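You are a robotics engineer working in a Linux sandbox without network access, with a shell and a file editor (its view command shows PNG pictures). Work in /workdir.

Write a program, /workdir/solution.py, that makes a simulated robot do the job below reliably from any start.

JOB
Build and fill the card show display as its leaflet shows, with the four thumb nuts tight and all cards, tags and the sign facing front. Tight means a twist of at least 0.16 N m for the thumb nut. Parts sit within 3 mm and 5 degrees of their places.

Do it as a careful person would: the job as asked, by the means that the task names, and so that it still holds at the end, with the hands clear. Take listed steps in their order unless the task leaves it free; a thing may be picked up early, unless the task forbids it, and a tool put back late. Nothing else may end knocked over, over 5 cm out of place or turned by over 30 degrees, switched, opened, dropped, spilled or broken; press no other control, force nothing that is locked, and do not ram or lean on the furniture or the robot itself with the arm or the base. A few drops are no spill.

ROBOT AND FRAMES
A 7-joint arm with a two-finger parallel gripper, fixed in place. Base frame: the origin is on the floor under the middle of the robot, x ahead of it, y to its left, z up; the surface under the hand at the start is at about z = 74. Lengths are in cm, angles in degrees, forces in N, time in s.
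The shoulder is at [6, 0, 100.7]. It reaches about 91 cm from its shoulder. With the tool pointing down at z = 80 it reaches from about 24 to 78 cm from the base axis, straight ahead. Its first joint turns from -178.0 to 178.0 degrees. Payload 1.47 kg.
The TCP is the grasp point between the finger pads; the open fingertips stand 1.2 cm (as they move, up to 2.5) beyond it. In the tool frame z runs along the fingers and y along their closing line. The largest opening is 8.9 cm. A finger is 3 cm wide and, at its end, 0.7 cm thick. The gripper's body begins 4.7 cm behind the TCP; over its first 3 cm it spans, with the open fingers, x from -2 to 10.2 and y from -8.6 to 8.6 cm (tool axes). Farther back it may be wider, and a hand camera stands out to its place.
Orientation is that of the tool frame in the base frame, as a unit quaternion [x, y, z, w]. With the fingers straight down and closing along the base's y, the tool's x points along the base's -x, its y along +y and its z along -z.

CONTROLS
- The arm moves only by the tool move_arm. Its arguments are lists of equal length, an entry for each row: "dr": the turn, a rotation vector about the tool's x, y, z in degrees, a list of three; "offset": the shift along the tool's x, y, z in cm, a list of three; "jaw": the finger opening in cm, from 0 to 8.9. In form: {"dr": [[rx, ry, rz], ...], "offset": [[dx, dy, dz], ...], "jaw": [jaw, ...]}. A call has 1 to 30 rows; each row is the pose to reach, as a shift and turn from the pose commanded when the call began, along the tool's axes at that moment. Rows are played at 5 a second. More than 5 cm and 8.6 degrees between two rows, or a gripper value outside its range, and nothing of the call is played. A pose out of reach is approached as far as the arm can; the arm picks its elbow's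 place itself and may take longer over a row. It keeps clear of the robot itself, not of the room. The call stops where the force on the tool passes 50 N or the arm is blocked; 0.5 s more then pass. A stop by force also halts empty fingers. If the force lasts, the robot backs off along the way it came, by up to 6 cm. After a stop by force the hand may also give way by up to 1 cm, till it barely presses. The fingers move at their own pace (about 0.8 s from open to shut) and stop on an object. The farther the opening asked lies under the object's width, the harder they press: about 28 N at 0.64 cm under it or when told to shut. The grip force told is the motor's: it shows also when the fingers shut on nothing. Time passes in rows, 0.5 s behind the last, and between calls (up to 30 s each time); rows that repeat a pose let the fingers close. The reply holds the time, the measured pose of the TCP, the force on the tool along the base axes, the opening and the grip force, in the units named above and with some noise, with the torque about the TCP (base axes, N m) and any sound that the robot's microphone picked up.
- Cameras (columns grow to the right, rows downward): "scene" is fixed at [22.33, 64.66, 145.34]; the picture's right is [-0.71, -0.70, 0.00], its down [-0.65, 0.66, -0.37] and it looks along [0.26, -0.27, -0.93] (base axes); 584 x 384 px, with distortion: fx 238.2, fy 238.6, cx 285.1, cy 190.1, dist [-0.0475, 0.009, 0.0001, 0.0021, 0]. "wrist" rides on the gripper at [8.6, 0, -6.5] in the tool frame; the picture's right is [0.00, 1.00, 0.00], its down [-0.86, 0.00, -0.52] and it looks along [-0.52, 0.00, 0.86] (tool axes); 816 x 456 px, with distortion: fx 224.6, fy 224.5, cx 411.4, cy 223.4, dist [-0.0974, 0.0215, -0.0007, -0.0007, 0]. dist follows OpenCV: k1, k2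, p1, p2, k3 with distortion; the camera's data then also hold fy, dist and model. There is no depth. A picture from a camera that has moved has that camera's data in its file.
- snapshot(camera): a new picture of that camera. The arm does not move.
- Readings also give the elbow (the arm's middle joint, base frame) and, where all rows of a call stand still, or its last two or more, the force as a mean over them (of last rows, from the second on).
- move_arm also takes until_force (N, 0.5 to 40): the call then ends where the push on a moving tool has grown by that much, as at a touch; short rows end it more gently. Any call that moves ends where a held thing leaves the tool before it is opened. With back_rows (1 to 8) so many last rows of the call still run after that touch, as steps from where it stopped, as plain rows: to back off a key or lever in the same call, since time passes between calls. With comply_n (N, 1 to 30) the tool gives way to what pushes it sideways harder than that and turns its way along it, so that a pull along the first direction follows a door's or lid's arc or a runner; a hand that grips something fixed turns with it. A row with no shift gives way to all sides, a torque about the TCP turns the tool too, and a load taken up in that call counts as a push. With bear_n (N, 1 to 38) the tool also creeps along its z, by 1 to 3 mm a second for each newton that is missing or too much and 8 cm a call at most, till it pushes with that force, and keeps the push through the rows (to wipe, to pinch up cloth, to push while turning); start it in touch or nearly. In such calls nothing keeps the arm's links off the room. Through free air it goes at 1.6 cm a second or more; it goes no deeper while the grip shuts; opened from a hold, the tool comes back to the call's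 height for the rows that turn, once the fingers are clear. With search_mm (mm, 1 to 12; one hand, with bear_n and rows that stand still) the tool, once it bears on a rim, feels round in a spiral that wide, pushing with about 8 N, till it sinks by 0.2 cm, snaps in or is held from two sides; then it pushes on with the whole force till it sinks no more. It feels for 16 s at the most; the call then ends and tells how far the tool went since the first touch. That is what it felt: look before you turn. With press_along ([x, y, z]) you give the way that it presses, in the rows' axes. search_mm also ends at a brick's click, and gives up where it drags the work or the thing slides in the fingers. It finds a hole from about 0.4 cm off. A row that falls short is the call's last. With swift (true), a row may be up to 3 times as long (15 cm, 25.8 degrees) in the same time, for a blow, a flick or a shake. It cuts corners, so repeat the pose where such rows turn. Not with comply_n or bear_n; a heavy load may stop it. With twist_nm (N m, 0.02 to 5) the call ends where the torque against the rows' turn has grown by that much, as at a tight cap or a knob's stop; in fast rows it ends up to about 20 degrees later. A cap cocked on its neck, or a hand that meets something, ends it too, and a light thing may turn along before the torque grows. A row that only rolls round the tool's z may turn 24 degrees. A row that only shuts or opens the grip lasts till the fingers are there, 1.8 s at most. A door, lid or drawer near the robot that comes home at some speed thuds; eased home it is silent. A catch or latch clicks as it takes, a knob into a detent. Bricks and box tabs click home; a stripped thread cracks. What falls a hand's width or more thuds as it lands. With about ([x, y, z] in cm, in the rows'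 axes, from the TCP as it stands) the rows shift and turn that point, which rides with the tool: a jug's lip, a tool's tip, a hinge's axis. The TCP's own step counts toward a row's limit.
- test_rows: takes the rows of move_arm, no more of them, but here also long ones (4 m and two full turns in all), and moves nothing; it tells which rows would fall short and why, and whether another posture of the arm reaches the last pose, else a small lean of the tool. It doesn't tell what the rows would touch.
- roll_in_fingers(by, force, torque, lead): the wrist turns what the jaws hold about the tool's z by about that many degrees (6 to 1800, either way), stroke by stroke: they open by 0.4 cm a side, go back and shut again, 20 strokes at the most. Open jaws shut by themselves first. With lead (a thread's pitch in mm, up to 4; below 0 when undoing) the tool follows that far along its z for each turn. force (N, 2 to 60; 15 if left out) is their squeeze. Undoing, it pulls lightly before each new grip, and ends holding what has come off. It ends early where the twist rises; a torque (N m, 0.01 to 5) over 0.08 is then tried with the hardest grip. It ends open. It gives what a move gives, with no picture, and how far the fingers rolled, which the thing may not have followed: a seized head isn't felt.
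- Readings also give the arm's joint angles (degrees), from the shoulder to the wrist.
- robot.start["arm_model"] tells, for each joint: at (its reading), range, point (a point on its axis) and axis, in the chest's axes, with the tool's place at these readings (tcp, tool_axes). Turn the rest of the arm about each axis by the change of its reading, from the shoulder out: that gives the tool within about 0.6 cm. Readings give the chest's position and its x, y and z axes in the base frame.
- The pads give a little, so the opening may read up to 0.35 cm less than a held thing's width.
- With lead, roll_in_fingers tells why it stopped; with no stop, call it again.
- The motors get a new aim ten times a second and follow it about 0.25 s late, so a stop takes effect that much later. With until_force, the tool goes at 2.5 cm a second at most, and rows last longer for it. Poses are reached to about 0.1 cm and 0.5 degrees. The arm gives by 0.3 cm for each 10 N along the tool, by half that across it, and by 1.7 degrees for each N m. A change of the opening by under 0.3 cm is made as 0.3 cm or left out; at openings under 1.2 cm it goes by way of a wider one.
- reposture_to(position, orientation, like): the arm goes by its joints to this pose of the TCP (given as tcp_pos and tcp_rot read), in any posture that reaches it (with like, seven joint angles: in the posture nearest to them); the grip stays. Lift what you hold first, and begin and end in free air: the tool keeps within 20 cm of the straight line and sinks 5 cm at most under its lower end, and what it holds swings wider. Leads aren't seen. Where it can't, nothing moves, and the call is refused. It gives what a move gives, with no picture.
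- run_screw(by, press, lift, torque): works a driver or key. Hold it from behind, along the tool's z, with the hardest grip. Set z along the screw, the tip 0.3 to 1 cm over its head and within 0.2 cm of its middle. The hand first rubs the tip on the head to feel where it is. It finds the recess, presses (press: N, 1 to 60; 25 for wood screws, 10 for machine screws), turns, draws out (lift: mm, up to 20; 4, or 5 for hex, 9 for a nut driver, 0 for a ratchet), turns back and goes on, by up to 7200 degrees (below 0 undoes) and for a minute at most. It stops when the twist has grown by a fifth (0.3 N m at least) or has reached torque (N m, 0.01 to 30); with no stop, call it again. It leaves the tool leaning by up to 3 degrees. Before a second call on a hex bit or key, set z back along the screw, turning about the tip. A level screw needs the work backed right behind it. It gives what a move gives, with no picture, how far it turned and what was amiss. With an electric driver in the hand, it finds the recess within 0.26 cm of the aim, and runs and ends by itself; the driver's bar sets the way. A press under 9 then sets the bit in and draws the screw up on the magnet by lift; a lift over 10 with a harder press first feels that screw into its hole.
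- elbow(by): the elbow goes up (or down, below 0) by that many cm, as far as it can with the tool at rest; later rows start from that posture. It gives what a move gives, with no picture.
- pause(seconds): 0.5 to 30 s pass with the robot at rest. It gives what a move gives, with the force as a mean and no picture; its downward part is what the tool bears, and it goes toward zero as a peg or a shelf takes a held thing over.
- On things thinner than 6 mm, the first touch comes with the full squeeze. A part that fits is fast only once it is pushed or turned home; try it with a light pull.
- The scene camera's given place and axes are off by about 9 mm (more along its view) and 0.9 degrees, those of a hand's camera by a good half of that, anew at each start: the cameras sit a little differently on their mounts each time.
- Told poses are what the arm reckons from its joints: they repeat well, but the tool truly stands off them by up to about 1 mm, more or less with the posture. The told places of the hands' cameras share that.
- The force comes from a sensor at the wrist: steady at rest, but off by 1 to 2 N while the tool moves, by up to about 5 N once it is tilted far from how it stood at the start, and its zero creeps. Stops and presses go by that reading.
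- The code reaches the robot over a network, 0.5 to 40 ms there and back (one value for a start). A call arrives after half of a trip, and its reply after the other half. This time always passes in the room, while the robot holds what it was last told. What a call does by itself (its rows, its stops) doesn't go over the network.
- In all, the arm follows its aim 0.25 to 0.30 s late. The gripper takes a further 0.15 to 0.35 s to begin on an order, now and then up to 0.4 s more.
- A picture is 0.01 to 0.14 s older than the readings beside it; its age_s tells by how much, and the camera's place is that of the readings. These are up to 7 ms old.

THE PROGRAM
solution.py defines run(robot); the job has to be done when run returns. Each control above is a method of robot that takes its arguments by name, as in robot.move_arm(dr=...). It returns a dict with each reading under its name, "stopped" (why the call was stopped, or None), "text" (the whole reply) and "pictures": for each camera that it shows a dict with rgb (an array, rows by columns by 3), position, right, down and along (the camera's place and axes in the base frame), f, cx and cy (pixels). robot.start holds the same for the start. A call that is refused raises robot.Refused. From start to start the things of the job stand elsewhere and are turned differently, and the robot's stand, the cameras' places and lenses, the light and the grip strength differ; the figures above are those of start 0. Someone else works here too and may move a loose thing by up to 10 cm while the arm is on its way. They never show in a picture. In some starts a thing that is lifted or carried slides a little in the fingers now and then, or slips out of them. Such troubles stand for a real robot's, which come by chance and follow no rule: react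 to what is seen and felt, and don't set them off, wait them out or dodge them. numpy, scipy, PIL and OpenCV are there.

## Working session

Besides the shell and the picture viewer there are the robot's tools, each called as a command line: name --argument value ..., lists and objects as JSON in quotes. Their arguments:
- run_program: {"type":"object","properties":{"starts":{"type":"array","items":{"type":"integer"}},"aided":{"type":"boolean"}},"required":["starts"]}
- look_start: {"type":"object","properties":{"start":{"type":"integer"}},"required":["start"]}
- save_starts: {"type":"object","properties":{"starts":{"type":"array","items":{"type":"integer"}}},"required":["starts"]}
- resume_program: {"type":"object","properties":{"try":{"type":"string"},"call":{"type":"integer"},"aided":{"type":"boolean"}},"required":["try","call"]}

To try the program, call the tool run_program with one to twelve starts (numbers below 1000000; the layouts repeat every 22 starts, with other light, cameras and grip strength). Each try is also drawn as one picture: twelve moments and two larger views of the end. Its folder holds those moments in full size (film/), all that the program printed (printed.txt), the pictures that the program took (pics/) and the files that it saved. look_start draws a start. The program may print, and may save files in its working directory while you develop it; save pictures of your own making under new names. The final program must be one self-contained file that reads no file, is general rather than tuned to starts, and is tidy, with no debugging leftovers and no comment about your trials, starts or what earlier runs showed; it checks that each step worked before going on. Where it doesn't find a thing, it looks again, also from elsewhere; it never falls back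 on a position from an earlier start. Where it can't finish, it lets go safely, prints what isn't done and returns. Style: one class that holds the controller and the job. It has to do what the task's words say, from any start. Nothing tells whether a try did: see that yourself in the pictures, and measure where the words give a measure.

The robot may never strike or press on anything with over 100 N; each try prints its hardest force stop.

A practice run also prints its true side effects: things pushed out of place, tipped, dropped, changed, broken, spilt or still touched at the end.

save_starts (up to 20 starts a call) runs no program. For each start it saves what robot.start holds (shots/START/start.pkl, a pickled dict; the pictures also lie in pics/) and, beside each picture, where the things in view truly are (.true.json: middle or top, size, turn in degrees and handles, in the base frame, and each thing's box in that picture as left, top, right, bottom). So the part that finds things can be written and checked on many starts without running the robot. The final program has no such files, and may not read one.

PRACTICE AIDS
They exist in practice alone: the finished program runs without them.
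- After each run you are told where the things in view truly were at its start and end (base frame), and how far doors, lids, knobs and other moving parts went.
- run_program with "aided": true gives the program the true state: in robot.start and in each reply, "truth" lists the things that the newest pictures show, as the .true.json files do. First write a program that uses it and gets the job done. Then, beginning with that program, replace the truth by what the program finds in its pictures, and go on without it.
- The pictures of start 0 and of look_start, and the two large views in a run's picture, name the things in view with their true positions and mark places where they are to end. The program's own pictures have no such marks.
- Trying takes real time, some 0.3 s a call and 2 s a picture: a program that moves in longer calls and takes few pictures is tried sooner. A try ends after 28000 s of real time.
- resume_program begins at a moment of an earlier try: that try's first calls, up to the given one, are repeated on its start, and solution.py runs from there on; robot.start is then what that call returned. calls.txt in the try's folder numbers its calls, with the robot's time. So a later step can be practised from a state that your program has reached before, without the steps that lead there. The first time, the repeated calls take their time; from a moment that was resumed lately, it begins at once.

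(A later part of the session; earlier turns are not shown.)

```bash
cd /workdir && cat src/50_find.py
```

```text
    # ------------------------------------------------------------------ finding things

    def overhead(self, bearing, distance=50.0):
        return self.hand(self.around(bearing, distance, SURVEY_HEIGHT), bearing + 180.0, 25.0)

    def survey(self, shift=0.0):
        """Pictures of the whole table from above."""
        views = []
        for bearing in (25.0, 70.0, -20.0):
            self.travel(self.overhead(bearing + shift, 50.0 - abs(shift) / 3.0))
            views.append(self.look())
        return views

    def best_view(self, thing, views):
        return max(views, key=lambda view: len(self.seen_edges(thing, view)[0])
                   / norm(self.camera(view)[:3, 3] - thing.pose[:3, 3]))

    def stock(self, tray):
        """The parts that stand in a tray's holders."""
        holders = {"kit tray": [("side", SIDE_HOLDERS, 90.0)], "plinth": [], "card tray": [
            ("card", CARD_HOLDERS, 0.0), ("tag", TAG_HOLDERS, 0.0), ("sign", [SIGN_HOLDER], 0.0)]}
        return [self.new_thing(kind, tray.pose @ self.pose(x, y, TRAY_TOP, yaw))
                for kind, places, yaw in holders[tray.kind] for x, y in places]

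    def locate(self, whole, views, middle, radius):
        """The pose of the plinth or a tray with all it carries, or None."""
        found = []

        def weigh(pose):
            whole.pose = pose
            view = self.best_view(whole, views)
            self.settle(whole, [view], 0.9)
            found.append((self.fit(whole, [view], (0.5, 0.5, 0.5, 0.7, 0.7, 2.0)), len(found), whole.pose))

        others = [self.named[kind] for kind in STATIONS if kind in self.named and kind != whole.kind]
        for pose in self.spots(whole.shape, self.table, views, middle, radius, range(0, 360, 4), 0.4, 6):
            if all(norm(pose[:2, 3] - other.pose[:2, 3]) > 18.0 for other in others):
                weigh(pose)
                weigh(pose @ self.pose(yaw=180.0))
        if found and whole.kind == "card tray":
            likeliest = max(found)[2]
            for slots in (-2, -1, 1, 2):
                weigh(likeliest @ self.pose(y=4.6 * slots))
        self.log("station", whole.kind, np.sort([f[0] for f in found])[::-1][:5])
        if not found or max(found)[0] < (0.7 if len(whole.members) == 1 else 0.5):
            return None
        return self.level(max(found)[2], self.table)

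    def search(self, thing):
        """Finds a thing anew that isn't where it was, first close by and then farther out."""
        self.log("SEARCH", thing.name or thing.kind)
        point = thing.pose[:3, 3]
        for radius, distance, turns in ((14.0, 32.0, (-60.0, 60.0)), (30.0, 38.0, (0.0, 120.0, -120.0))):
            views = [self.view_of(point, distance, turn, 10.0) for turn in turns]
            if thing.kind in STATIONS:
                pose = self.locate(self.group(thing, self.carried(thing)), views, point, radius)
            else:
                thing.pose = self.shifted(thing.pose, -100.0 * Z)
                parts = self.loose_parts(thing.kind, views, point, radius, 1)
                thing.pose = self.shifted(thing.pose, 100.0 * Z)
                pose = parts[0].pose if parts else None
            if pose is not None:
                self.relocate(thing, pose)
                return
        raise RuntimeError(f"the {thing.name or thing.kind} can't be found")

    def level(self, pose, height):
        return self.pose(*pose[:2, 3], height, self.yaw_of(pose))

    def find_leaflet(self, views):
        """The leaflet leans back behind the work; it matters as an obstacle."""
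        trays = [self.named[kind].pose for kind in ("card tray", "kit tray")]
        middle, row = (trays[0][:3, 3] + trays[1][:3, 3]) / 2, trays[1][:3, 3] - trays[0][:3, 3]
        foot = self.pose(*middle, np.degrees(np.arctan2(row[1], row[0]))) @ self.pose(y=17.0)
        leaflet = self.new_thing("leaflet", foot @ self.pose(roll=-LEAFLET_LEAN))
        self.sweep(leaflet, views, (24.0, 14.0, 0, 0, 0, 24.0), (49, 29, 1, 1, 1, 17), foot, 2.5)
        foot = self.level(leaflet.pose, self.table)
        self.sweep(leaflet, views, (1.5, 1.5, 0, 0, 0, 3.0), (11, 11, 1, 1, 1, 7), foot)
        support = self.fit(leaflet, views, (1.0, 1.0, 0.3, 3.0, 0.3, 2.0), foot)
        self.log("leaflet", support, self.between(self.pose(*middle, self.yaw_of(trays[1])), leaflet.pose))
        return leaflet

    def vantage(self, point, distance, turn=0.0, tilt=20.0):
        """A free tool pose whose camera looks at point; with turn 0 it faces the robot."""
        tool = self.hand(point, self.bearing(self.pose(*point)) + 180.0 + turn, tilt)
        camera = tool @ self.mount
        tool = self.within_reach(self.shifted(tool, point - distance * camera[:3, 2] - camera[:3, 3]))
        while self.distance(tool) < 26.0:
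            tool = self.shifted(tool, 0.05 * (tool[:3, 3] - self.shoulder) * [1.0, 1.0, 0.0])
        while tool[2, 3] < SURVEY_HEIGHT and self.clearance([tool], self.jaw, self.load())[0] < 3.0:
            tool = self.within_reach(self.shifted(tool, Z))
        return tool

    def view_of(self, point, distance, turn=0.0, tilt=20.0):
        self.travel(self.vantage(point, distance, turn, tilt))
        return self.look()

    def calibrate(self, overviews):
        """Finds how the camera sits on its mount, from views of the plinth from all sides."""
        plinth, spread = self.named["plinth"], (1.0, 1.0, 0.05, 0.1, 0.1, 2.0)
        for _ in range(3):
            views = [self.view_of(plinth.pose[:3, 3], *angle) for angle in (
                (24.0, -125.0, 15.0), (21.0, -45.0, 0.0), (27.0, 45.0, 32.0), (22.0, 125.0, 10.0))]
            self.mount_error = np.eye(4)
            self.settle(plinth, views[-1:], 1.5)
            plinth.pose = self.level(plinth.pose, self.table)
            self.fit(plinth, views, spread, radii=(12.0, 8.0, 5.0, 3.0, 2.0, 1.5), calibrate=True)
            self.fit(plinth, views + overviews, spread, radii=(4.0, 4.0, 3.0, 2.0, 1.5, 1.5), calibrate=True)
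            supports = [self.support(plinth, [view]) for view in views + [self.best_view(plinth, overviews)]]
            self.log("calibrate", np.array(supports), self.between(np.eye(4), self.mount_error), plinth.pose[:3, 3])
            if np.median(supports) > 0.75 and min(supports) > 0.5:
                self.table = plinth.pose[2, 3]
                for thing in self.standing(plinth):
                    thing.pose = self.shifted(thing.pose, (self.table - TABLE) * Z)
                return
            self.search(plinth)
            overviews = self.survey()
        raise RuntimeError("the camera can't be calibrated on the plinth")

    def loose_parts(self, kind, views, middle, radius, count):
        """The rails or nuts that lie about middle, best first, with their support."""
        shape, found = self.shapes[kind], []
        turns, cell = (range(0, 180, 3), 0.3) if kind == "rail" else ([0.0], 0.15)
        for foot in (self.table + TRAY_TOP, self.table):
            for pose in self.spots(shape, foot, views, middle, radius, turns, cell, 2 * count + 2):
                thing = self.new_thing(kind, pose)
                found.append((self.refit(thing, views, rough=True), len(found), thing))
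        parts = []
        self.log("loose", kind, np.sort([f[0] for f in found])[::-1][:12])
        for support, _, thing in sorted(found, reverse=True):
            others = parts + [t for t in self.standing() if t.kind == kind]
            if kind == "nut" and abs(thing.pose[2, 3] - self.ground(thing.pose)) > 0.4:
                continue
            if support > 0.55 and all(norm(thing.pose[:2, 3] - t.pose[:2, 3]) > 2.2 for t in others):
                parts.append(thing)
        return parts[:count]

    def ground(self, pose):
        """The height of the tray or the table under a pose."""
        for kind in ("kit tray", "card tray"):
            if (np.abs(self.between(self.named[kind].pose, pose)[:2]) < (12.0, 15.0)).all():
                return self.table + TRAY_TOP
        return self.table

    def refit(self, thing, views, rough=False):
        """Fits a standing thing anew; a loose rail may lie askew on the tray's rim."""
        if thing.kind == "rail" and thing.carrier is None:
            top = thing.pose @ self.pose(z=2.2)
            if rough:
                self.sweep(thing, views, (0.6, 0.6, 0.6, 0, 3.0, 2.0), (5, 7, 5, 1, 5, 5), top)
                self.sweep(thing, views, (0, 0.2, 0.2, 15.0, 0, 0), (1, 5, 5, 11, 1, 1), thing.pose @ self.pose(z=2.2))
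            return self.fit(thing, views, (0.4, 0.4, 0.3, 5.0, 1.5, 2.0) if rough else (0.3, 0.3, 0.1, 1.0, 0.3, 1.0),
                            radii=(3.0, 2.5, 1.5, 1.5))
        return self.settle(thing, views, 0.6 if rough else 0.3, 0.0 if thing.kind == "nut" else 2.0)

    def colour(self, thing, views):
        """The colour along a card's or a tag's top and upper rim."""
        length, thickness, height = SIZES[thing.kind]
        points = self.carry(thing.pose, np.array([(x * length, y * thickness, height - drop)
                                                  for x in np.linspace(-0.4, 0.4, 9)
                                                  for y, drop in ((0.0, 0.0), (-0.5, 0.2))]))
        return np.median(np.vstack([self.sample(view.image, self.project(view, points[None]))[0]
                                    for view in views]), axis=0)

    def take_stock(self, kind):
        """Looks at a tray from close by."""
        tray = self.named[kind]
        views = [self.view_of(tray.pose[:3, 3] + 3.0 * Z, 31.0, turn, 10.0) for turn in (-65.0, 65.0)]
        if not self.align(tray, views, 1.2):
            self.search(tray)
            return self.take_stock(kind)
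        return views

    def align(self, station, views, slack=0.45):
        """Refits the plinth or a tray with what stands firm on it; tells whether it is where it was."""
        self.relocate(station, self.level(station.pose, self.table))
        whole = self.group(station, [part for part in self.carried(station)
                                     if station.kind != "plinth" or part.kind in ("side", "rail", "nut")])
        self.settle(whole, views, slack, 2.0)
        support = self.fit(whole, views, (0.2, 0.2, 0.1, 0.1, 0.1, 1.0), radii=(1.5, 1.5))
        self.log("  align", station.name, support, self.support(whole, views, True), self.between(station.pose, whole.pose))
        if support > 0.45:
            self.relocate(station, whole.pose)
        return support > 0.45

    def find_lost(self):
        """Finds the part that fell."""
        part = self.lost
        point = np.r_[part.pose[:2, 3], self.table + 3.0]
        self.jaw = OPEN
        views = [self.view_of(point, 27.0, turn, 10.0) for turn in (-100.0, 0.0, 100.0)]
        for kind in STATIONS:
            if norm(self.named[kind].pose[:3, 3] - point) < 25.0:
                self.align(self.named[kind], views, 1.2)
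        found = []
        for carrier, slot in part.slots:
            probe = self.new_thing(part.kind, carrier.pose @ slot @ self.pose(z=0.9))
            if norm(probe.pose[:2, 3] - point[:2]) < 15.0:
                middle = probe.pose @ self.pose(z=SIZES[part.kind][2] / 2)
                self.sweep(probe, views, (2.4, 0.6, 1.2, 5.0, 30.0, 0), (17, 5, 9, 3, 21, 1), middle, 1.5)
                support = self.fit(probe, views, (0.5, 0.3, 0.5, 3.0, 3.0, 1.0), middle, (3.0, 2.5, 1.5, 1.5))
                off = self.between(carrier.pose @ slot, probe.pose)
                self.log("  fallen", support, self.support(probe, views, True), off, self.chk(probe))
                off *= [1.0, 0.0, 1.0, 0.0, 1.0, 0.0] if abs(off[3]) < 8.0 else 1.0
                off[2] = max(off[2], 0.0)
                sits = norm(off[:3]) < 0.35 and norm(off[3:]) < 2.5
                found.append((support, len(found), carrier, carrier.pose @ slot @ self.twists(off * (not sits))))
        if part.kind in ("rail", "nut"):
            for other in self.loose_parts(part.kind, views, point, 20.0, 1):
                found.append((self.support(other, views), len(found), None, other.pose))
        if not found or max(found)[0] < 0.55:
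            raise RuntimeError("it fell and can't be found")
        part.carrier, part.pose, self.lost = *max(found)[2:], None

    def explore(self):
        """Finds the plinth, the trays and every part."""
        self.unwind(25.0)
        for shift in (0.0, 20.0, -20.0):
            views = self.survey(shift)
            for kind in [kind for kind in STATIONS if kind not in self.named]:
                station = self.new_thing(kind, np.eye(4))
                station.pose = self.locate(self.group(station, self.stock(station)), views,
                                           self.around(30.0, 28.0, 0.0), 72.0)
                if station.pose is not None:
                    self.add_thing(station, kind)
            if len(self.named) == 3:
                break
        else:
            raise RuntimeError("the plinth and the two trays weren't all found")
        for kind in ("card tray", "kit tray"):
            for part in self.stock(self.named[kind]):
                self.add_thing(part).carrier = self.named[kind]
        self.add_thing(self.find_leaflet(views))
        self.calibrate(views)
        self.name_by_colour(self.take_stock("card tray"))
        views = self.take_stock("kit tray")
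        for kind, count in (("rail", 2), ("nut", 4)):
            for part in self.loose_parts(kind, views, self.named["kit tray"].pose[:3, 3], 24.0, count):
                self.add_thing(part)
                self.log(kind, self.support(part, views), self.between(self.named["kit tray"].pose, part.pose), part.pose[:3, 3])
```

```bash
cd /workdir && cat src/60_hand.py
```

```text
    # ------------------------------------------------------------------ grasps

    def grasps(self, kind):
        """Ways to hold a part: a cost, the tool's pose in the part's frame, the opening before."""
        length, thickness, height = SIZES[kind]
        tip, ways = self.fingertip(thickness), []
        if kind == "nut":
            ways = [(4.0 * abs(x), self.hand((0.0, 0.0, 0.25 + tip), heading) @ self.pose(x))
                    for heading in range(0, 360, 15) for x in (0.0, 0.7, -0.7)]
        for heading, sign in ((0.0, 1.0), (180.0, -1.0)) * (kind != "nut"):
            if kind == "side":
                ways += [(abs(lean) / 5.0, self.hand((2.7, 0.0, 5.9), heading, sign * lean) @ self.pose(z=1.5 - tip))
                         for lean in (0, 10, -10, 20, -20)]
            elif kind == "rail":
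                ways += [(abs(x) + 4.0 * (z > 1.0), self.hand((x, 0.0, z + tip), heading))
                         for x in (0.0, 1.5, -1.5, 3.0, -3.0) for z in (0.45, 1.4)]
            elif kind == "card":
                for lean in (0, 10, -10, 20, -20, 30, -30, 45, -45, 60, -60, 75, -75):
                    pads = self.hand((2.5 * np.sin(np.radians(lean)), 0.0, height - 1.6 - abs(lean) / 75.0),
                                     heading, sign * lean)
                    if sign * lean <= 10:
                        ways.append((abs(lean) / 6.0, pads @ self.pose(z=1.5 - tip)))
            else:
                for lean in (0, 10, -10, 20, -20, 30, -30):
                    low = GRIP_HEIGHT[kind] + 1.5 * abs(np.sin(np.radians(lean)))
                    ways.append((abs(lean) / 4.0, self.hand((0.0, 0.0, low), heading, sign * lean)
                                 @ self.pose(z=-tip)))
        spares = ((0.0, 2.8), (2.0, 1.6)) if kind == "card" else ((0.0, 1.6), (2.0, 0.8))
        return [(cost + extra, grasp, max(1.8, thickness + spare))
                for cost, grasp in ways for extra, spare in spares]

    def strain(self, tool, part, opening):
        """How awkward it is to take or leave a part at a tool pose; infinite if it can't be."""
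        stretch = max(self.stretch(self.shifted(tool, 2.5 * Z)), self.stretch(tool @ self.pose(z=-4.0)))
        if stretch > ARM_SPAN - 0.3:
            return np.inf
        shut = self.clearance([tool], SIZES[part.kind][1], but=[part])[0]
        gaps = self.clearance([tool, self.shifted(tool, 0.9 * Z)], opening, but=[part])
        angles = self.posture(tool)
        if min(shut, gaps[0]) < 0.1 or angles is None:
            return np.inf
        return (6.0 * max(0.0, 1.0 - gaps[1]) + max(0.0, abs(angles[6]) - 145.0) / 15.0
                + max(0.0, angles[3] - 140.0) / 4.0 + abs(angles[6]) / 200.0 + 0.7 * max(0.0, stretch - ARM_SPAN + 3.0))

    def seat_strain(self, tool, part):
        """The strain of leaving a part; a nut's strokes should swing the camera past the robot."""
        strain = self.strain(tool, part, self.release_opening(part))
        return strain + (abs(self.wrist_roll(tool) + 90.0) / 10.0 if part.kind == "nut" else 0.0)

    def best_grasp(self, part, seats, start=None):
        """The cheapest grasp that takes a part to one of seats: cost, grasp and opening."""
        start = part.pose if start is None else start
        best = np.inf, None, None
        for cost, grasp, opening in sorted(self.grasps(part.kind), key=lambda way: way[0]):
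            if cost < best[0]:
                cost += self.strain(start @ grasp, part, opening)
            if cost < best[0] and seats:
                cost += min(self.seat_strain(seat @ grasp, part) for seat in seats)
            if cost < best[0]:
                best = cost, grasp, opening
        return best

    @staticmethod
    def release_opening(part):
        return max(1.8, SIZES[part.kind][1] + 1.0)

    # ------------------------------------------------------------------ seats

    def stud(self, side, level):
        x, z = STUDS[level == "upper"]
        return self.carry(self.named[side + " side"].pose, np.array([x, 0.0, z]))

    def seat(self, step):
        """The pose in which a step's part ends, from where its carriers are now."""
        name, kind, carrier, x, y = step
        base = self.named[carrier].pose
        if kind == "side":
            return base @ self.pose(x, y, PLINTH_TOP - ENTRY[kind], 90.0)
        if kind == "rail":
            left, right = (self.stud(side, name.split()[0]) for side in ("left", "right"))
            return self.pose(*(left + right) / 2, np.degrees(np.arctan2(*(right - left)[1::-1])))
        if kind == "nut":
            level, side, _ = name.split()
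            return self.pose(*self.stud(side, level) + SIZES["rail"][2] * Z)
        return base @ self.pose(x, y, PLINTH_TOP - ENTRY[kind])

    def twins(self, kind, pose):
        """The poses that are as good as this one."""
        count = {"rail": 2, "nut": 24}.get(kind, 1)
        return [pose @ self.pose(yaw=360.0 * i / count) for i in range(count)]

    # ------------------------------------------------------------------ taking and setting down

    def update(self, thing, views, rough=False):
        """Refits a standing thing, with all it carries; tells whether it is where it was."""
        probe = self.probe(thing)
        support = self.refit(probe, views, rough)
        moved = self.between(thing.pose, probe.pose)
        self.log("  update", thing.name or thing.kind, support, self.support(probe, views, True), moved)
        if support < 0.5 or self.support(probe, views, crosswise=True) < 0.35 or norm(moved[:2]) > 0.9:
            return False
        self.relocate(thing, probe.pose)
        return True

    def watch(self, view):
        """Refits a held rail or nut in the fingers, where it may have slid."""
        probe = self.probe(self.held)
        probe.pose = view.tool @ self.grip
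        if self.held.kind == "rail":
            self.sweep(probe, [view], (0.4, 0, 1.0, 0, 3.0, 0), (5, 1, 11, 1, 7, 1), blur=1.5)
            support = self.fit(probe, [view], (0.1, 0.05, 0.2, 0.2, 1.0, 0.2))
        else:
            self.sweep(probe, [view], (0, 0, 0.8, 0, 0, 0), (1, 1, 17, 1, 1, 1))
            support = self.fit(probe, [view], (0.1, 0.05, 0.1, 0.1, 0.1, 0.1))
        self.log("  watch", support, self.support(probe, [view], True), self.between(view.tool @ self.grip, probe.pose), self.chk())
        if support > 0.5 and self.held.kind == "rail":
            self.grip = inv(view.tool) @ probe.pose

    def end_shift(self, views, reach):
        """How far a held flat part lies along itself from where it is thought to be.

        The camera sees it edge-on. Its outermost corner is the edge that stays put in all views.
        """
        part = self.held
        eye = self.carry(inv(self.grip) @ inv(views[0].tool), self.camera(views[0])[:3, 3])
        corners = part.shape.edges[np.abs(part.shape.edges[:, 4]) > 0.9, :3] * [1.0, 0.0, 1.0]
        corner = corners[np.argmax(np.sign(eye[0]) * (corners[:, 0] - eye[0]) / (eye[2] - corners[:, 2]))]
        shifts = np.arange(-reach, reach + 0.01, 0.02)
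        points = corner + shifts[:, None, None] * X + np.linspace(-0.3, 0.3, 5)[:, None] * SIZES[part.kind][1] * Y
        contrasts = []
        for view in views:
            pixels = self.project(view, self.carry(view.tool @ self.grip, points))
            ahead, behind = (self.sample(view.image, pixels + [0.0, row]).mean(1) for row in (1.0, -1.0))
            contrasts.append(norm(ahead - behind, axis=1))
        score = np.prod(contrasts, axis=0) ** (0.5 / len(views)) * np.min(contrasts, axis=0) ** 0.15
        return shifts[np.argmax(score * np.exp(-0.5 * (shifts / reach) ** 2))]

    def approach(self, part, seats):
        """Brings the open hand over a part and makes sure of its place; gives the grasp."""
        for _ in range(3):
            _, grasp, opening = self.best_grasp(part, seats)
            if grasp is None:
                raise RuntimeError("it can't be grasped where it is")
            self.log("pick", part.name, grasp[:3, 3], np.degrees(np.arcsin(-grasp[0, 2])), opening)
            self.jaw = opening
            back = part.shape.boxes[:, 1, 2].max() - grasp[2, 3] + 5.5
            self.travel(self.within_reach(part.pose @ grasp @ self.pose(z=-back)))
            view = self.look()
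            if part.carrier is None:
                if self.update(part, [view], rough=True):
                    return grasp
                self.search(part)
            elif self.align(self.station_of(part), [view]):
                self.log("  own", self.support(part, [view]))
                return grasp
            else:
                self.search(self.station_of(part))
        raise RuntimeError("it isn't where it is seen")

    def station_of(self, thing):
        return thing if thing.carrier is None else self.station_of(thing.carrier)

    def pick(self, part, seats):
        grasp = self.approach(part, seats)
        goal, thickness = part.pose @ grasp, SIZES[part.kind][1]
        self.travel(goal @ self.pose(z=-(SIZES[part.kind][2] - grasp[2, 3] + 3.3)))
        if self.move(goal, 0.4, until_force=6.0):
            raise RuntimeError("the fingers met something")
        self.home_in(goal)
        self.set_jaw(0.0)
        self.log("  gripped", self.opening(), *self.fm(), self.between(goal, self.tool()), np.array(self.now["joint angles"]))
        if not 0.9 * thickness - 0.08 < self.opening() < thickness + 0.15:
            raise RuntimeError("the fingers missed it")
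        if part.carrier is not None and not part.slots:
            part.slots = [(part.carrier, inv(part.carrier.pose) @ part.pose)]
        slip = self.between(np.eye(4), inv(self.tool()) @ part.pose @ grasp) * [1.0, 0.0, 1.0, 0.0, 1.0, 0.0]
        self.held, self.grip, part.carrier = part, self.twists(slip) @ inv(grasp), None
        self.slide((HOLDER_DEPTH.get(part.kind, 0.5) + 0.8) * Z, 0.2, comply_n=2.0)
        self.log("  lifted", self.opening(), *self.fm(), self.chk())

    def above(self, seat, height, x=0.0, y=0.0):
        """The tool's pose that holds the part over a seat."""
        return seat @ self.pose(x, y, height) @ inv(self.grip)

    def height_over(self, seat):
        return self.between(seat, self.tool() @ self.grip)[2]

    def hover(self, seat, carrier, entry):
        """Brings the held part over seat(), as seen from there; gives that seat."""
        part, station = self.held, self.station_of(carrier)
        twin = min(self.twins(part.kind, np.eye(4)),
                   key=lambda twin: self.seat_strain(seat() @ twin @ inv(self.grip), part))
        for _ in range(3):
            self.travel(self.within_reach(self.above(seat() @ twin, entry + 8.0)))
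            if self.align(station, [self.look()]):
                break
            self.search(station)
        else:
            raise RuntimeError(f"the {station.name} isn't where it is seen")
        self.travel(self.above(seat() @ twin, entry + 1.8))
        view = self.look()
        self.log("  held", self.chk())
        if part.kind in ("rail", "nut"):
            self.watch(view)
        self.align(station, [view], 0.15)
        if carrier.kind == "rail":
            self.update(carrier, [view])
        return seat() @ twin

    def feel_rim(self, seat, entry):
        """Touches down beside the slot; gives how far the part has slid down in the fingers."""
        self.home_in(self.above(seat, entry + 1.8, y=RIM_ASIDE), 0.15, 0.6)
        if not self.slide(-2.3 * Z, 0.08, until_force=3.0):
            raise RuntimeError("the slot's rim isn't felt")
        slid = self.height_over(seat) - entry
        self.log("  rim", slid)
        self.grip = inv(self.tool()) @ self.shifted(self.tool() @ self.grip, -slid * Z)
        return slid

    def square_up(self, seat, entry, slid):
        """Lets a part that touches down beside its slot settle on its foot, and grips it anew."""
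        part, self.held = self.held, None
        self.set_jaw(SIZES[part.kind][1] + 0.3)
        self.slide(-max(slid, 0.0) * Z, 0.2, until_force=4.0)
        self.set_jaw(0.0)
        self.held = part
        self.grip = inv(self.tool()) @ self.shifted(self.tool() @ self.grip, (entry - self.height_over(seat)) * Z)
        views = []
        for height, aside in ((0.8, 0.9), (3.0, 0.0)):
            self.home_in(self.above(seat, entry + height, y=aside), 0.15, 0.6)
            views.append(self.look())
        shift = self.end_shift(views, 0.6 + abs(slid) * SIZES[part.kind][2] / SIZES[part.kind][0] * 2.0)
        self.log("  squared", shift, self.chk())
        self.grip = self.grip @ self.pose(x=shift)

    def tap_in(self, seat, entry, taps, home):
        """Taps the held part round its seat till it goes in, and pushes it down to home."""
        for x, y in taps:
            self.slide(max(0.0, entry + 0.35 - self.height_over(seat)) * Z, 0.2, comply_n=2.0)
            self.home_in(self.above(seat, entry + 0.35, x, y), 0.07, 0.25 if self.held.kind == "rail" else 0.35)
            over = self.between(seat, self.tool() @ self.grip)
            self.slide(-0.9 * Z, 0.05, until_force=4.5)
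            self.log("  tap", (x, y), over[:2], self.height_over(seat) - entry)
            if self.height_over(seat) < entry - 0.13:
                self.slide(-(self.height_over(seat) + 0.5) * Z, 0.1, until_force=6.5, comply_n=2.0)
                self.log("  home", self.between(seat, self.tool() @ self.grip), *self.fm())
                if self.height_over(seat) < home:
                    return True
        self.slide((entry + 0.35 - self.height_over(seat)) * Z, 0.2, comply_n=2.0)
        return False

    def slot_in(self, seat, entry):
        """Stands the held side, card, tag or sign in its slot."""
        for attempt, count in enumerate((9, 25, 25)):
            slid = self.feel_rim(seat, entry)
            if attempt or slid > 0.45:
                self.square_up(seat, entry, slid)
                self.feel_rim(seat, entry)
            if self.tap_in(seat, entry, TAPS[:count], 0.25):
                return
        raise RuntimeError("it doesn't go into its slot")

    def start_nut(self, seat):
        """Sets the held nut on the first turn of its stud."""
        if not self.tap_in(seat, ENTRY["nut"], TAPS[:9], NUT_START + 0.17):
            self.home_in(self.above(seat, ENTRY["nut"] + 0.3))
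            self.rows(np.zeros((3, 6)), bear_n=8.0, search_mm=4.0)
            self.log("  search", self.between(seat, self.tool() @ self.grip))
            if self.height_over(seat) > NUT_START + 0.2:
                raise RuntimeError("it doesn't go onto its stud")

    def tighten(self, nut):
        """Rolls a started nut down its stud, and makes sure that it takes the twist."""
        self.jaw = SIZES["nut"][1] + 1.2
        goal = min((self.hand(nut.pose[:3, 3] + (0.85 + self.fingertip(2.4)) * Z, heading)
                    for heading in range(0, 360, 15)), key=lambda tool: self.seat_strain(tool, nut))
        self.travel(self.shifted(goal, 3.5 * Z))
        if self.move(goal, 0.5, until_force=6.0):
            raise RuntimeError("the fingers met something")
        self.home_in(goal)
        for _ in range(6):
            reply = self.call("roll_in_fingers", by=1800.0, force=15.0, torque=NUT_TWIST, lead=1.0)
            self.log("  roll", reply["text"].split("]]")[-1].split("\n"), self.between(nut.pose, self.tool()))
            if reply["stopped"]:
                self.set_jaw(0.0)
                nut.loose = not self.move(self.aim @ self.pose(yaw=12.0), twist_nm=0.18)
                self.log("  tight", not nut.loose, *self.fm())
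                self.set_jaw(SIZES["nut"][1] + 1.0)
                if not nut.loose:
                    return self.release(nut)
        raise RuntimeError("it doesn't get tight")

    def release(self, part):
        """Opens a little first, so that the fingers steady the part, and draws the hand back."""
        self.held = None
        if part.kind in HOLDER_DEPTH:
            self.set_jaw(SIZES[part.kind][1] + 0.3)
            self.call("pause", seconds=0.5)
        self.set_jaw(self.release_opening(part))
        self.move(self.within_reach(self.aim @ self.pose(z=-7.0 if part.kind == "side" else -4.0)), 1.0)

    # ------------------------------------------------------------------ standing parts steady

    @staticmethod
    def sway(part, lean, height):
        """How far back a flat part is at some height when it leans on its slot's rim."""
        return np.sign(lean) * PLAY / 2 + (height - ENTRY[part.kind]) * np.tan(np.radians(lean))

    def nudge(self, part, tool, lean):
        """The tool's pose, shifted across a flat part so that one finger pushes it to this lean."""
        _, thickness, height = SIZES[part.kind]
        local, opening, way = inv(part.pose) @ tool, self.release_opening(part), np.sign(lean)
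        pad = self.carry(local, np.array([
            (x, -way * np.sign(local[1, 1]) * opening / 2, self.fingertip(opening) - back)
            for x in (-1.4, 1.4) for back in np.linspace(0.1, 3.0, 30)]))
        pad = pad[pad[:, 2] < height]
        gaps = way * (self.sway(part, lean, pad[:, 2]) - pad[:, 1]) - thickness / 2
        return self.shifted(tool, way * gaps.min() * part.pose[:3, 1])

    def straddle(self, part):
        """A free tool pose with the fingertips on both sides of a flat part's top."""
        opening, height = self.release_opening(part), SIZES[part.kind][2]
        options = []
        for heading, roll, tilt in itertools.product((0.0, 180.0), (0, 15, 25, 32, 40, -15, -25, -32, -40),
                                                     (0, 10, -10, 20, -20)):
            tips = self.pose(roll=roll) @ self.hand((0.0, 0.0, 0.0), heading, tilt)
            tips[2, 3] = height - 0.65 - opening / 2 * abs(tips[2, 1]) + 1.3 * abs(tips[2, 0])
            options.append((abs(roll) / 4.0 + abs(tilt) / 4.0,
                            part.pose @ tips @ self.pose(z=-self.fingertip(opening))))
        best = np.inf, None
        for cost, tool in sorted(options, key=lambda option: option[0]):
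            if cost < best[0]:
                cost += self.strain(tool, part, opening)
            if cost < best[0]:
                way = [self.nudge(part, tool, lean) for lean in self.leans(part)] + [tool @ self.pose(z=-3.0)]
                if self.clearance(way, opening, but=[part]).min() > 0.25:
                    best = cost, tool
        if best[1] is None:
            raise RuntimeError("it leans and can't be reached")
        return best[1]

    @staticmethod
    def leans(part):
        return np.degrees(PLAY / ENTRY[part.kind]) * np.array([-0.75, 0.27])

    def steady(self, part, top):
        """Leaves a flat part, whose top stands off by top, resting lightly on its slot's back rim.

        Bolt upright it only balances on its thin foot, and the least jolt would tip it as far as
        the slot lets it. A push to the front levers its foot to the back; then it is pushed back.
        """
        tool = self.straddle(part)
        start = self.shifted(tool, top * part.pose[:3, 1])
        self.jaw = self.release_opening(part)
        self.travel(self.within_reach(start @ self.pose(z=-3.0)))
        if self.move(start, 0.5, until_force=4.0):
            raise RuntimeError("the fingers met something")
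        for lean in self.leans(part):
            goal = self.nudge(part, tool, lean)
            self.move(goal, 0.15, until_force=4.0)
            self.log("  nudge", lean, self.between(goal, self.tool())[:3], self.chk(part))
        self.move(self.shifted(tool, self.sway(part, lean, SIZES[part.kind][2]) * part.pose[:3, 1]), 0.3)
        self.move(self.within_reach(self.aim @ self.pose(z=-4.0)), 1.0)

    def stance(self, part, views):
        """How far back the top of a part in its seat stands off, or None if it isn't seen there."""
        self.align(self.station_of(part), views, 0.3)
        probe, pivot = self.probe(part), part.pose @ self.pose(z=ENTRY[part.kind] / 2)
        lean = 7.0 * (part.kind in FLAT)
        self.sweep(probe, views, (0, 0, 0.3 * (not lean), lean, 0, 0), (1, 1, 5, 29, 1, 1), pivot)
        support = self.fit(probe, views, (0.1, 0.05, 0.15, 0.1 + lean / 3.5, 0.3, 0.5), pivot)
        top = self.between(part.pose, probe.pose @ self.pose(z=SIZES[part.kind][2]))[1]
        self.log("  stance", part.name, support, top, self.between(part.pose, probe.pose), self.chk(part))
        return top if support > 0.4 else None

    def over(self, part):
        """A free tool pose above a part, with the camera in line with it."""
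        tools = []
        for heading in (0.0, 180.0):
            tool = part.pose @ self.hand((0.0, 0.0, part.shape.boxes[:, 1, 2].max() + 5.5), heading)
            while self.clearance([self.within_reach(tool)], self.jaw)[0] < 1.5:
                tool = self.shifted(tool, Z)
            tools.append(self.within_reach(tool))
        return min(tools, key=lambda tool: self.strain(tool, part, self.jaw)
                   + norm(self.between(self.aim, tool)[3:]) / 60.0)

    def inspect(self, part):
        """Makes sure that a part sits in its seat, and sets it right where it leans."""
        for _ in range(5):
            self.travel(self.over(part))
            top = self.stance(part, [self.look()])
            if top is None:
                point = self.carry(part.pose, SIZES[part.kind][2] * Z)
                top = self.stance(part, [self.view_of(point, 20.0, turn) for turn in (-70.0, 70.0)])
            if top is None:
                self.lost = self.named.pop(part.name)
                raise RuntimeError("it isn't seen in its place")
            if part.kind not in FLAT or abs(top) < self.sway(part, LEAN_LIMIT[part.kind], SIZES[part.kind][2]):
                return
            self.steady(part, top)
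        raise RuntimeError("it doesn't stay upright")

    # ------------------------------------------------------------------ the job

    def place(self, step):
        name, kind = step[:2]
        part, carrier = self.held, self.named[step[2]]
        seat = self.hover(lambda: self.seat(step), carrier, ENTRY[kind])
        if kind == "nut":
            self.start_nut(seat)
        elif kind != "rail":
            part.slots = part.slots[:1] + [(carrier, inv(carrier.pose) @ seat)]
            self.slot_in(seat, ENTRY[kind])
        elif not self.tap_in(seat, ENTRY[kind], TAPS, 0.3):
            raise RuntimeError("it doesn't go onto its studs")
        self.named[name], part.name, part.carrier, part.pose = part, name, carrier, self.seat(step)
        if kind in FLAT:
            foot = self.between(part.pose, self.tool() @ self.grip)[1]
            part.pose = part.pose @ self.pose(y=np.clip(0.0, foot - PLAY / 2, foot + PLAY / 2))
        self.release(part)
        if kind in FLAT:
            self.steady(part, 0.0)

    def park(self, card, seats):
        """Moves a card that can only be reached aslant to a nearer slot of its rack."""
        tray = self.named["card tray"]
        slots = [self.pose(x, y, TRAY_TOP) for x, y in CARD_HOLDERS]
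        free = [slot for slot in slots
                if all(norm((tray.pose @ slot - t.pose)[:3, 3]) > 2.0 for t in self.standing())]
        slot = min(free, key=lambda slot: self.best_grasp(card, [tray.pose @ slot])[0]
                   + self.best_grasp(card, seats, tray.pose @ slot)[0])
        self.pick(card, [tray.pose @ slot])
        card.slots.append((tray, slot))
        seat = self.hover(lambda: tray.pose @ slot, tray, HOLDER_DEPTH["card"])
        self.slot_in(seat, HOLDER_DEPTH["card"])
        card.pose, card.carrier, card.slots = seat, tray, []
        self.release(card)

    def name_by_colour(self, views):
        for kind in ("card", "tag"):
            parts = [t for t in self.things if t.kind == kind]
            names = [name for name in COLOURS if name.endswith(kind)]
            seen, known = np.array([self.colour(p, views) for p in parts]), np.array([COLOURS[n] for n in names])
            seen, known = (np.log(c + 20.0) - np.log(c + 20.0).mean(1, keepdims=True) for c in (seen, known))
            for i, j in zip(*linear_sum_assignment(norm(seen[:, None] - known[None], axis=2))):
                parts[i].name = names[j]
            self.log("colours", [p.name for p in parts])

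    def fetch(self, step):
        name, kind = step[:2]
        if np.abs(self.now["joint angles"])[[2, 4]].max() > 60.0:
            self.unwind(self.bearing(self.tool()))
        seats = [] if kind == "nut" else self.twins(kind, self.seat(step))
        parts = [t for t in self.things if t.kind == kind and t.name in (None, name)]
        part = min(parts, key=lambda t: self.best_grasp(t, seats)[0])
        if kind == "card" and self.best_grasp(part, seats)[1] is None:
            self.park(part, seats)
        self.pick(part, seats)

    def attempt(self, step):
        """Takes a step on from wherever it stands."""
        if self.lost is not None:
            self.find_lost()
        if step[0] not in self.named:
            if self.held is None:
                self.fetch(step)
            self.place(step)
        part = self.named[step[0]]
        if part.loose:
            self.tighten(part)
        self.inspect(part)

    def back_off(self):
        """Frees the hand after something went wrong."""
        if self.held is None and self.lost is None:
            self.set_jaw(min(OPEN, self.opening() + 1.2 * (self.jaw == 0.0)))
        self.move(self.within_reach(self.shifted(self.tool(), 4.0 * Z)), 1.0)

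    def do(self, step):
        self.log("STEP", step[0])
        for tries_left in range(3, -1, -1):
            try:
                return self.attempt(step)
            except RuntimeError as trouble:
                self.log("RETRY", trouble, self.trouble())
                if not tries_left:
                    raise
                self.back_off()
```

```bash
cd /workdir && cat dev/build.sh dev/r1.py dev/debug.py dev/ed.py dev/sum.sh dev/lg.sh dev/cl.sh; cat dev/off.py
```

```text
#!/bin/bash
# usage: build.sh [extra dev file]
cd /workdir; cat src/*.py > dev/main.py
if [ -n "$1" ]; then cat dev/main.py dev/debug.py "$@" > solution.py; else grep -v '^ *self\.log(' dev/main.py > solution.py; fi
python3 -c "import ast;ast.parse(open('solution.py').read())"
def run(robot):
    b=Dbg(robot)
    try:
        b.explore(); b.save('explored')
        for st in STEPS: b.do(st); b.save(st[0].replace(' ','_'))
        b.log('TILTS',b.tilts())
        for st in STEPS[8:]: b.do(st)
        b.unwind(25.0); b.look(); b.log('END',b.tilts())
    except Exception: b.log('FAIL',traceback.format_exc()); print(traceback.format_exc()[-100:])


import pickle, time, os, sys, traceback
class Dbg(DisplayBuilder):
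    nview=0
    def log(s,*a):
        with open('log.txt','a') as f: print('[%.0f]'%s.now['clock'],*[np.array2string(x,precision=2,suppress_small=True,max_line_width=250) if isinstance(x,np.ndarray) else (round(float(x),3) if isinstance(x,(float,np.floating)) else x) for x in a],file=f)
    ncall=0
    def call(s,control,**a):
        try: r=super().call(control,**a)
        except RuntimeError as e:
            with open('rec.pkl','ab') as f: pickle.dump((control,a,str(e)),f)
            raise
        s.ncall+=1
        with open('rec.pkl','ab') as f:
            if s.ncall==1: pickle.dump(dict(s.robot.start),f)
            pickle.dump((control,a,dict(r,held=s.held and (s.held.kind,s.held.name,s.grip),jaw=s.jaw,mount_error=s.mount_error,table=s.table,world=s.world() if control=='snapshot' else None)),f)
        with open('calls.log','a') as f:
            print(s.ncall,control,sys._getframe(2).f_code.co_name,{k:(v if k not in('dr','offset','jaw') else (len(v),np.round(v[-1],2).tolist())) for k,v in a.items()},'|',' ; '.join(l for l in r['text'].split('\n') if not l.startswith(('chest','elbow','joints allow'))),file=f)
        return r
    def save(s,tag):
        d={k:v for k,v in s.__dict__.items() if k not in('robot','now')}
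        pickle.dump(d,open('state_%s.pkl'%tag,'wb')); s.log('SAVED',tag,'call',s.ncall)
    @classmethod
    def resume(cls,robot,path):
        s=cls.__new__(cls); s.__dict__.update(pickle.load(open(path,'rb'))); s.robot=robot; s.now=robot.start; s.ncall=0; return s
    def true(s,word,near=None):
        L=[t for t in s.now.get('truth') or [] if word in t['name']]
        if not L: return None
        near=s.tool()[:3,3] if near is None else near
        return min(L,key=lambda t:norm(np.array(t['centre'])-near))
    WORD={'side':'stepped','rail':'rail','nut':'nut','card':'card slab','tag':'tag','sign':'sign'}
    def chk(s,part=None):
        pose=s.tool()@s.grip if part is None else part.pose; part=part or s.held
        c=s.carry(pose,np.array([0,0,part.shape.boxes[:,1,2].max()/2])); t=s.true(s.WORD[part.kind],c)
        if not t: return 'T:-'
        d=(np.array(t['centre'])-[0,0,TABLE-s.table]-c)@pose[:3,:3]
        return 'T:%.1f %.1f %.1f tilt %d%s'%(*d,t['tilt'],' !!' if norm(d)>.4 or t['tilt']>2 else '')
    def world(s):
        ix=lambda c: None if c is None else [i for i,t in enumerate(s.things) if t is c][0]
        return [(t.kind,t.name,t.pose,ix(t.carrier),t is s.held,t is s.lost) for t in s.things]
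    nt=0
    def trouble(s):
        s.nt+=1; s.save('retry%d'%s.nt); return [(t['name'],t['centre'],t['yaw'],t['tilt']) for t in s.now.get('truth') or [] if t['tilt']>8 and 'rail' not in t['name']]
    def fm(s): return np.array(s.now.get('mean force',s.now['wrist_force'])),np.array(s.now['moment'])
    def tilts(s):
        T={}
        for c in ('scene','wrist'):
            for t in s.robot.snapshot(camera=c).get('truth') or []: T[t['name'][:3]]=t['tilt']
            s.ncall+=1
            with open('rec.pkl','ab') as f: pickle.dump(('x',{},'-'),f)
            with open('calls.log','a') as f: print(s.ncall,'tilts',file=f)
        return ' '.join('%s%d'%kv for kv in T.items() if kv[1])
def sub(p,*pairs):
    p='/workdir/src/'+p if '/' not in p else p
    s=open(p).read()
    for a,b in zip(pairs[::2],pairs[1::2]):
        assert a in s,(p,a)
        s=s.replace(a,b)
    open(p,'w').write(s)
def cut(p,start,end,new):
    p='/workdir/src/'+p if '/' not in p else p
    s=open(p).read(); a=s.index(start); b=s.index(end,a+1) if end else len(s)
    open(p,'w').write(s[:a]+new+s[b:])
#!/bin/bash
# sum.sh prefix : the troubles of each run
cd /workdir; for d in runs/$1*; do echo "== ${d#runs/} taps: $(awk '/STEP/{if(n)printf "%d ",n; n=0} / tap /{n++} END{print n}' $d/log.txt)"; grep -e STEP -e RETRY -e FAIL -e SEARCH -e fallen -e squared -e ' search ' -e END -e TILTS -e Error $d/log.txt | awk '/STEP/{s=$0; sub(/.*STEP /,"",s); next} {print s": "$0}' | sed -e 's/Traceback.*//;s/  */ /g;s/\[ /[/g;s/ \]/]/g;s/\([ [-]\)0\./\1./g' | cut -c1-170 | head -${2:-12}; done
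#!/bin/bash
# lg.sh run pattern [end pattern]
sed -n "/$2/,/${3:-ZZZZ}/p" /workdir/runs/$1/log.txt | grep -v -e '^ ' | sed -e 's/  */ /g;s/\[ /[/g;s/ \]/]/g;s/stopped in row.*//;s/\([ [-]\)0\./\1./g' | cut -c1-200
#!/bin/bash
# cl.sh run from to
sed -n "$2,$3p" /workdir/runs/$1/calls.log | grep -v -e ' pause ' -e ' snapshot ' | sed -e 's/tcp_rot[^;]*;//' -e 's/joint angles[^;]*//' -e "s/'offset'/o/;s/'dr'/r/;s/'jaw'/j/;s/move_arm //;s/wrist_force/F/;s/moment/M/;s/gripper_width/w/;s/finger_force/ff/;s/tcp_pos/p/;s/clock/t/" | cut -c1-${4:-420}
import sys,pickle,json,time; sys.path.insert(0,'/workdir/dev')
import os; os.system('cat /workdir/src/*.py > /workdir/dev/main.py')
from main import *
np.set_printoptions(precision=2,suppress=True,linewidth=200)
class Fake:
    class Refused(Exception): pass
    def __init__(s,st): s.start=st
MOUNT=np.eye(4); MOUNT[:3,:3]=np.array([[0,1,0],[-.856,0,-.517],[-.517,0,.856]]).T; MOUNT[:3,3]=[8.625,0,-6.455]
def mk(s): return DisplayBuilder(Fake(pickle.load(open(f'/workdir/shots/{s%22}/start.pkl','rb'))))
def vw(b,path):
    v=b.make_view(pickle.load(open(path,'rb'))['pictures']['wrist']); v.tool=v.told@inv(MOUNT); return v
def truth(s):
    th={}
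    for c in ('scene','wrist'):
        for t in json.load(open(f'/workdir/shots/{s%22}/pics/000_{c}.true.json'))['things']: th[(t['name'],tuple(t['centre']))]=t
    return list(th.values())
def draw(b,view,things,size=(800,450),crop=None):
    U=[];G=[]
    for t in things:
        P,uv,n,br=b.seen_edges(t,view)
        if len(P):
            o,c=b.nearest_edges(view,uv,n,br,1.5); U.append(uv); G.append((abs(o)<.8)&(c>view.faint))
    U=np.vstack(U+[np.zeros((0,2))]);G=np.hstack(G+[[]])
    lo,hi=(np.maximum(U.min(0)-12,0),np.minimum(U.max(0)+12,[816,456])) if len(U) and crop is None else (np.array([0,0]),np.array([816,456])) if crop in (None,'all') else (np.array(crop[:2]),np.array(crop[2:]))
    k=min(size[0]/(hi[0]-lo[0]),size[1]/(hi[1]-lo[1]))
    im=cv2.warpAffine(np.clip(view.image[...,::-1],0,255).astype(np.uint8),np.array([[k,0,-k*lo[0]],[0,k,-k*lo[1]]],float),size,flags=cv2.INTER_CUBIC)
    for a,g in zip(U,G): cv2.circle(im,tuple(np.round((a-lo)*k).astype(int)),1,(0,255,0) if g else (0,0,255),-1)
    return im
def sheet(ims,cols=2,name='a'):
    ims=list(ims)
    while len(ims)%cols: ims.append(ims[0]*0)
    cv2.imwrite(f'/workdir/view/{name}.png',np.vstack([np.hstack(ims[i:i+cols]) for i in range(0,len(ims),cols)]))

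DisplayBuilder.log=lambda s,*a: print(*[np.round(x,2) if isinstance(x,(np.ndarray,float)) else x for x in a])
def records(run):
    R=[]
    with open(f'/workdir/runs/{run}/rec.pkl','rb') as f:
        while True:
            try: R.append(pickle.load(f))
            except EOFError: return R
def load(run):
    """builder and views (by call number)"""
    R=records(run); b=DisplayBuilder(Fake(R[0])); V={}
    for i,(c,a,r) in enumerate(R[1:],1):
        if isinstance(r,str): continue
        if 'tcp_pos' in r: b.now=r
        if c=='snapshot' and 'wrist' in r['pictures']: V[i]=b.make_view(r['pictures']['wrist']); V[i].truth=r.get('truth')
    return b,V
def raw(v,size=(800,447)): return cv2.resize(np.clip(v.image[...,::-1],0,255).astype(np.uint8),size)
def tr(run,name,lo=0,hi=9999):
    last=None
    for i,x in enumerate(records(run)[1:],1):
        r=x[2]
        if lo<=i<=hi and not isinstance(r,str) and r.get('truth'):
            t=[(t['centre'],t['yaw'],t['tilt']) for t in r['truth'] if name in t['name']]
            if t!=last: print(i,x[0],r.get('clock'),r.get('tcp_pos'),t)
            last=t
def state(run,tag):
    import re
    n=int(re.search(r'SAVED %s call (\d+)'%tag,open(f'/workdir/runs/{run}/log.txt').read()).group(1))
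    b=DisplayBuilder.__new__(DisplayBuilder); b.__dict__.update(pickle.load(open(f'/workdir/runs/{run}/state_{tag}.pkl','rb')))
    with open(f'/workdir/runs/{run}/rec.pkl','rb') as f:
        for i in range(n+1):
            r=pickle.load(f)
            if i and not isinstance(r[2],str) and 'tcp_pos' in r[2]: b.now=r[2]
    b.robot=Fake(None); b.chk=lambda *a:''; return b
def setworld(b,r):
    W=r['world']; b.things=[b.new_thing(w[0],w[2],w[1]) for w in W]; b.named={t.name:t for t in b.things if t.name}; b.held=b.lost=None
    for t,w in zip(b.things,W):
        t.carrier=None if w[3] is None else b.things[w[3]]
        if w[4]: b.held=t; b.grip=r['held'][2]
        if w[5]: b.lost=t
    b.mount_error=r['mount_error']; b.table=r['table']
def snaps(run):
    R=records(run); b=DisplayBuilder(Fake(R[0])); b.chk=lambda *a:''
    for i,(c,a,r) in enumerate(R[1:],1):
        if isinstance(r,str): continue
        if 'tcp_pos' in r: b.now=r
        if c=='snapshot':
            setworld(b,r); v=b.make_view(r['pictures']['wrist']); v.truth=r.get('truth'); v.n=i; v.r=r; yield b,v
```

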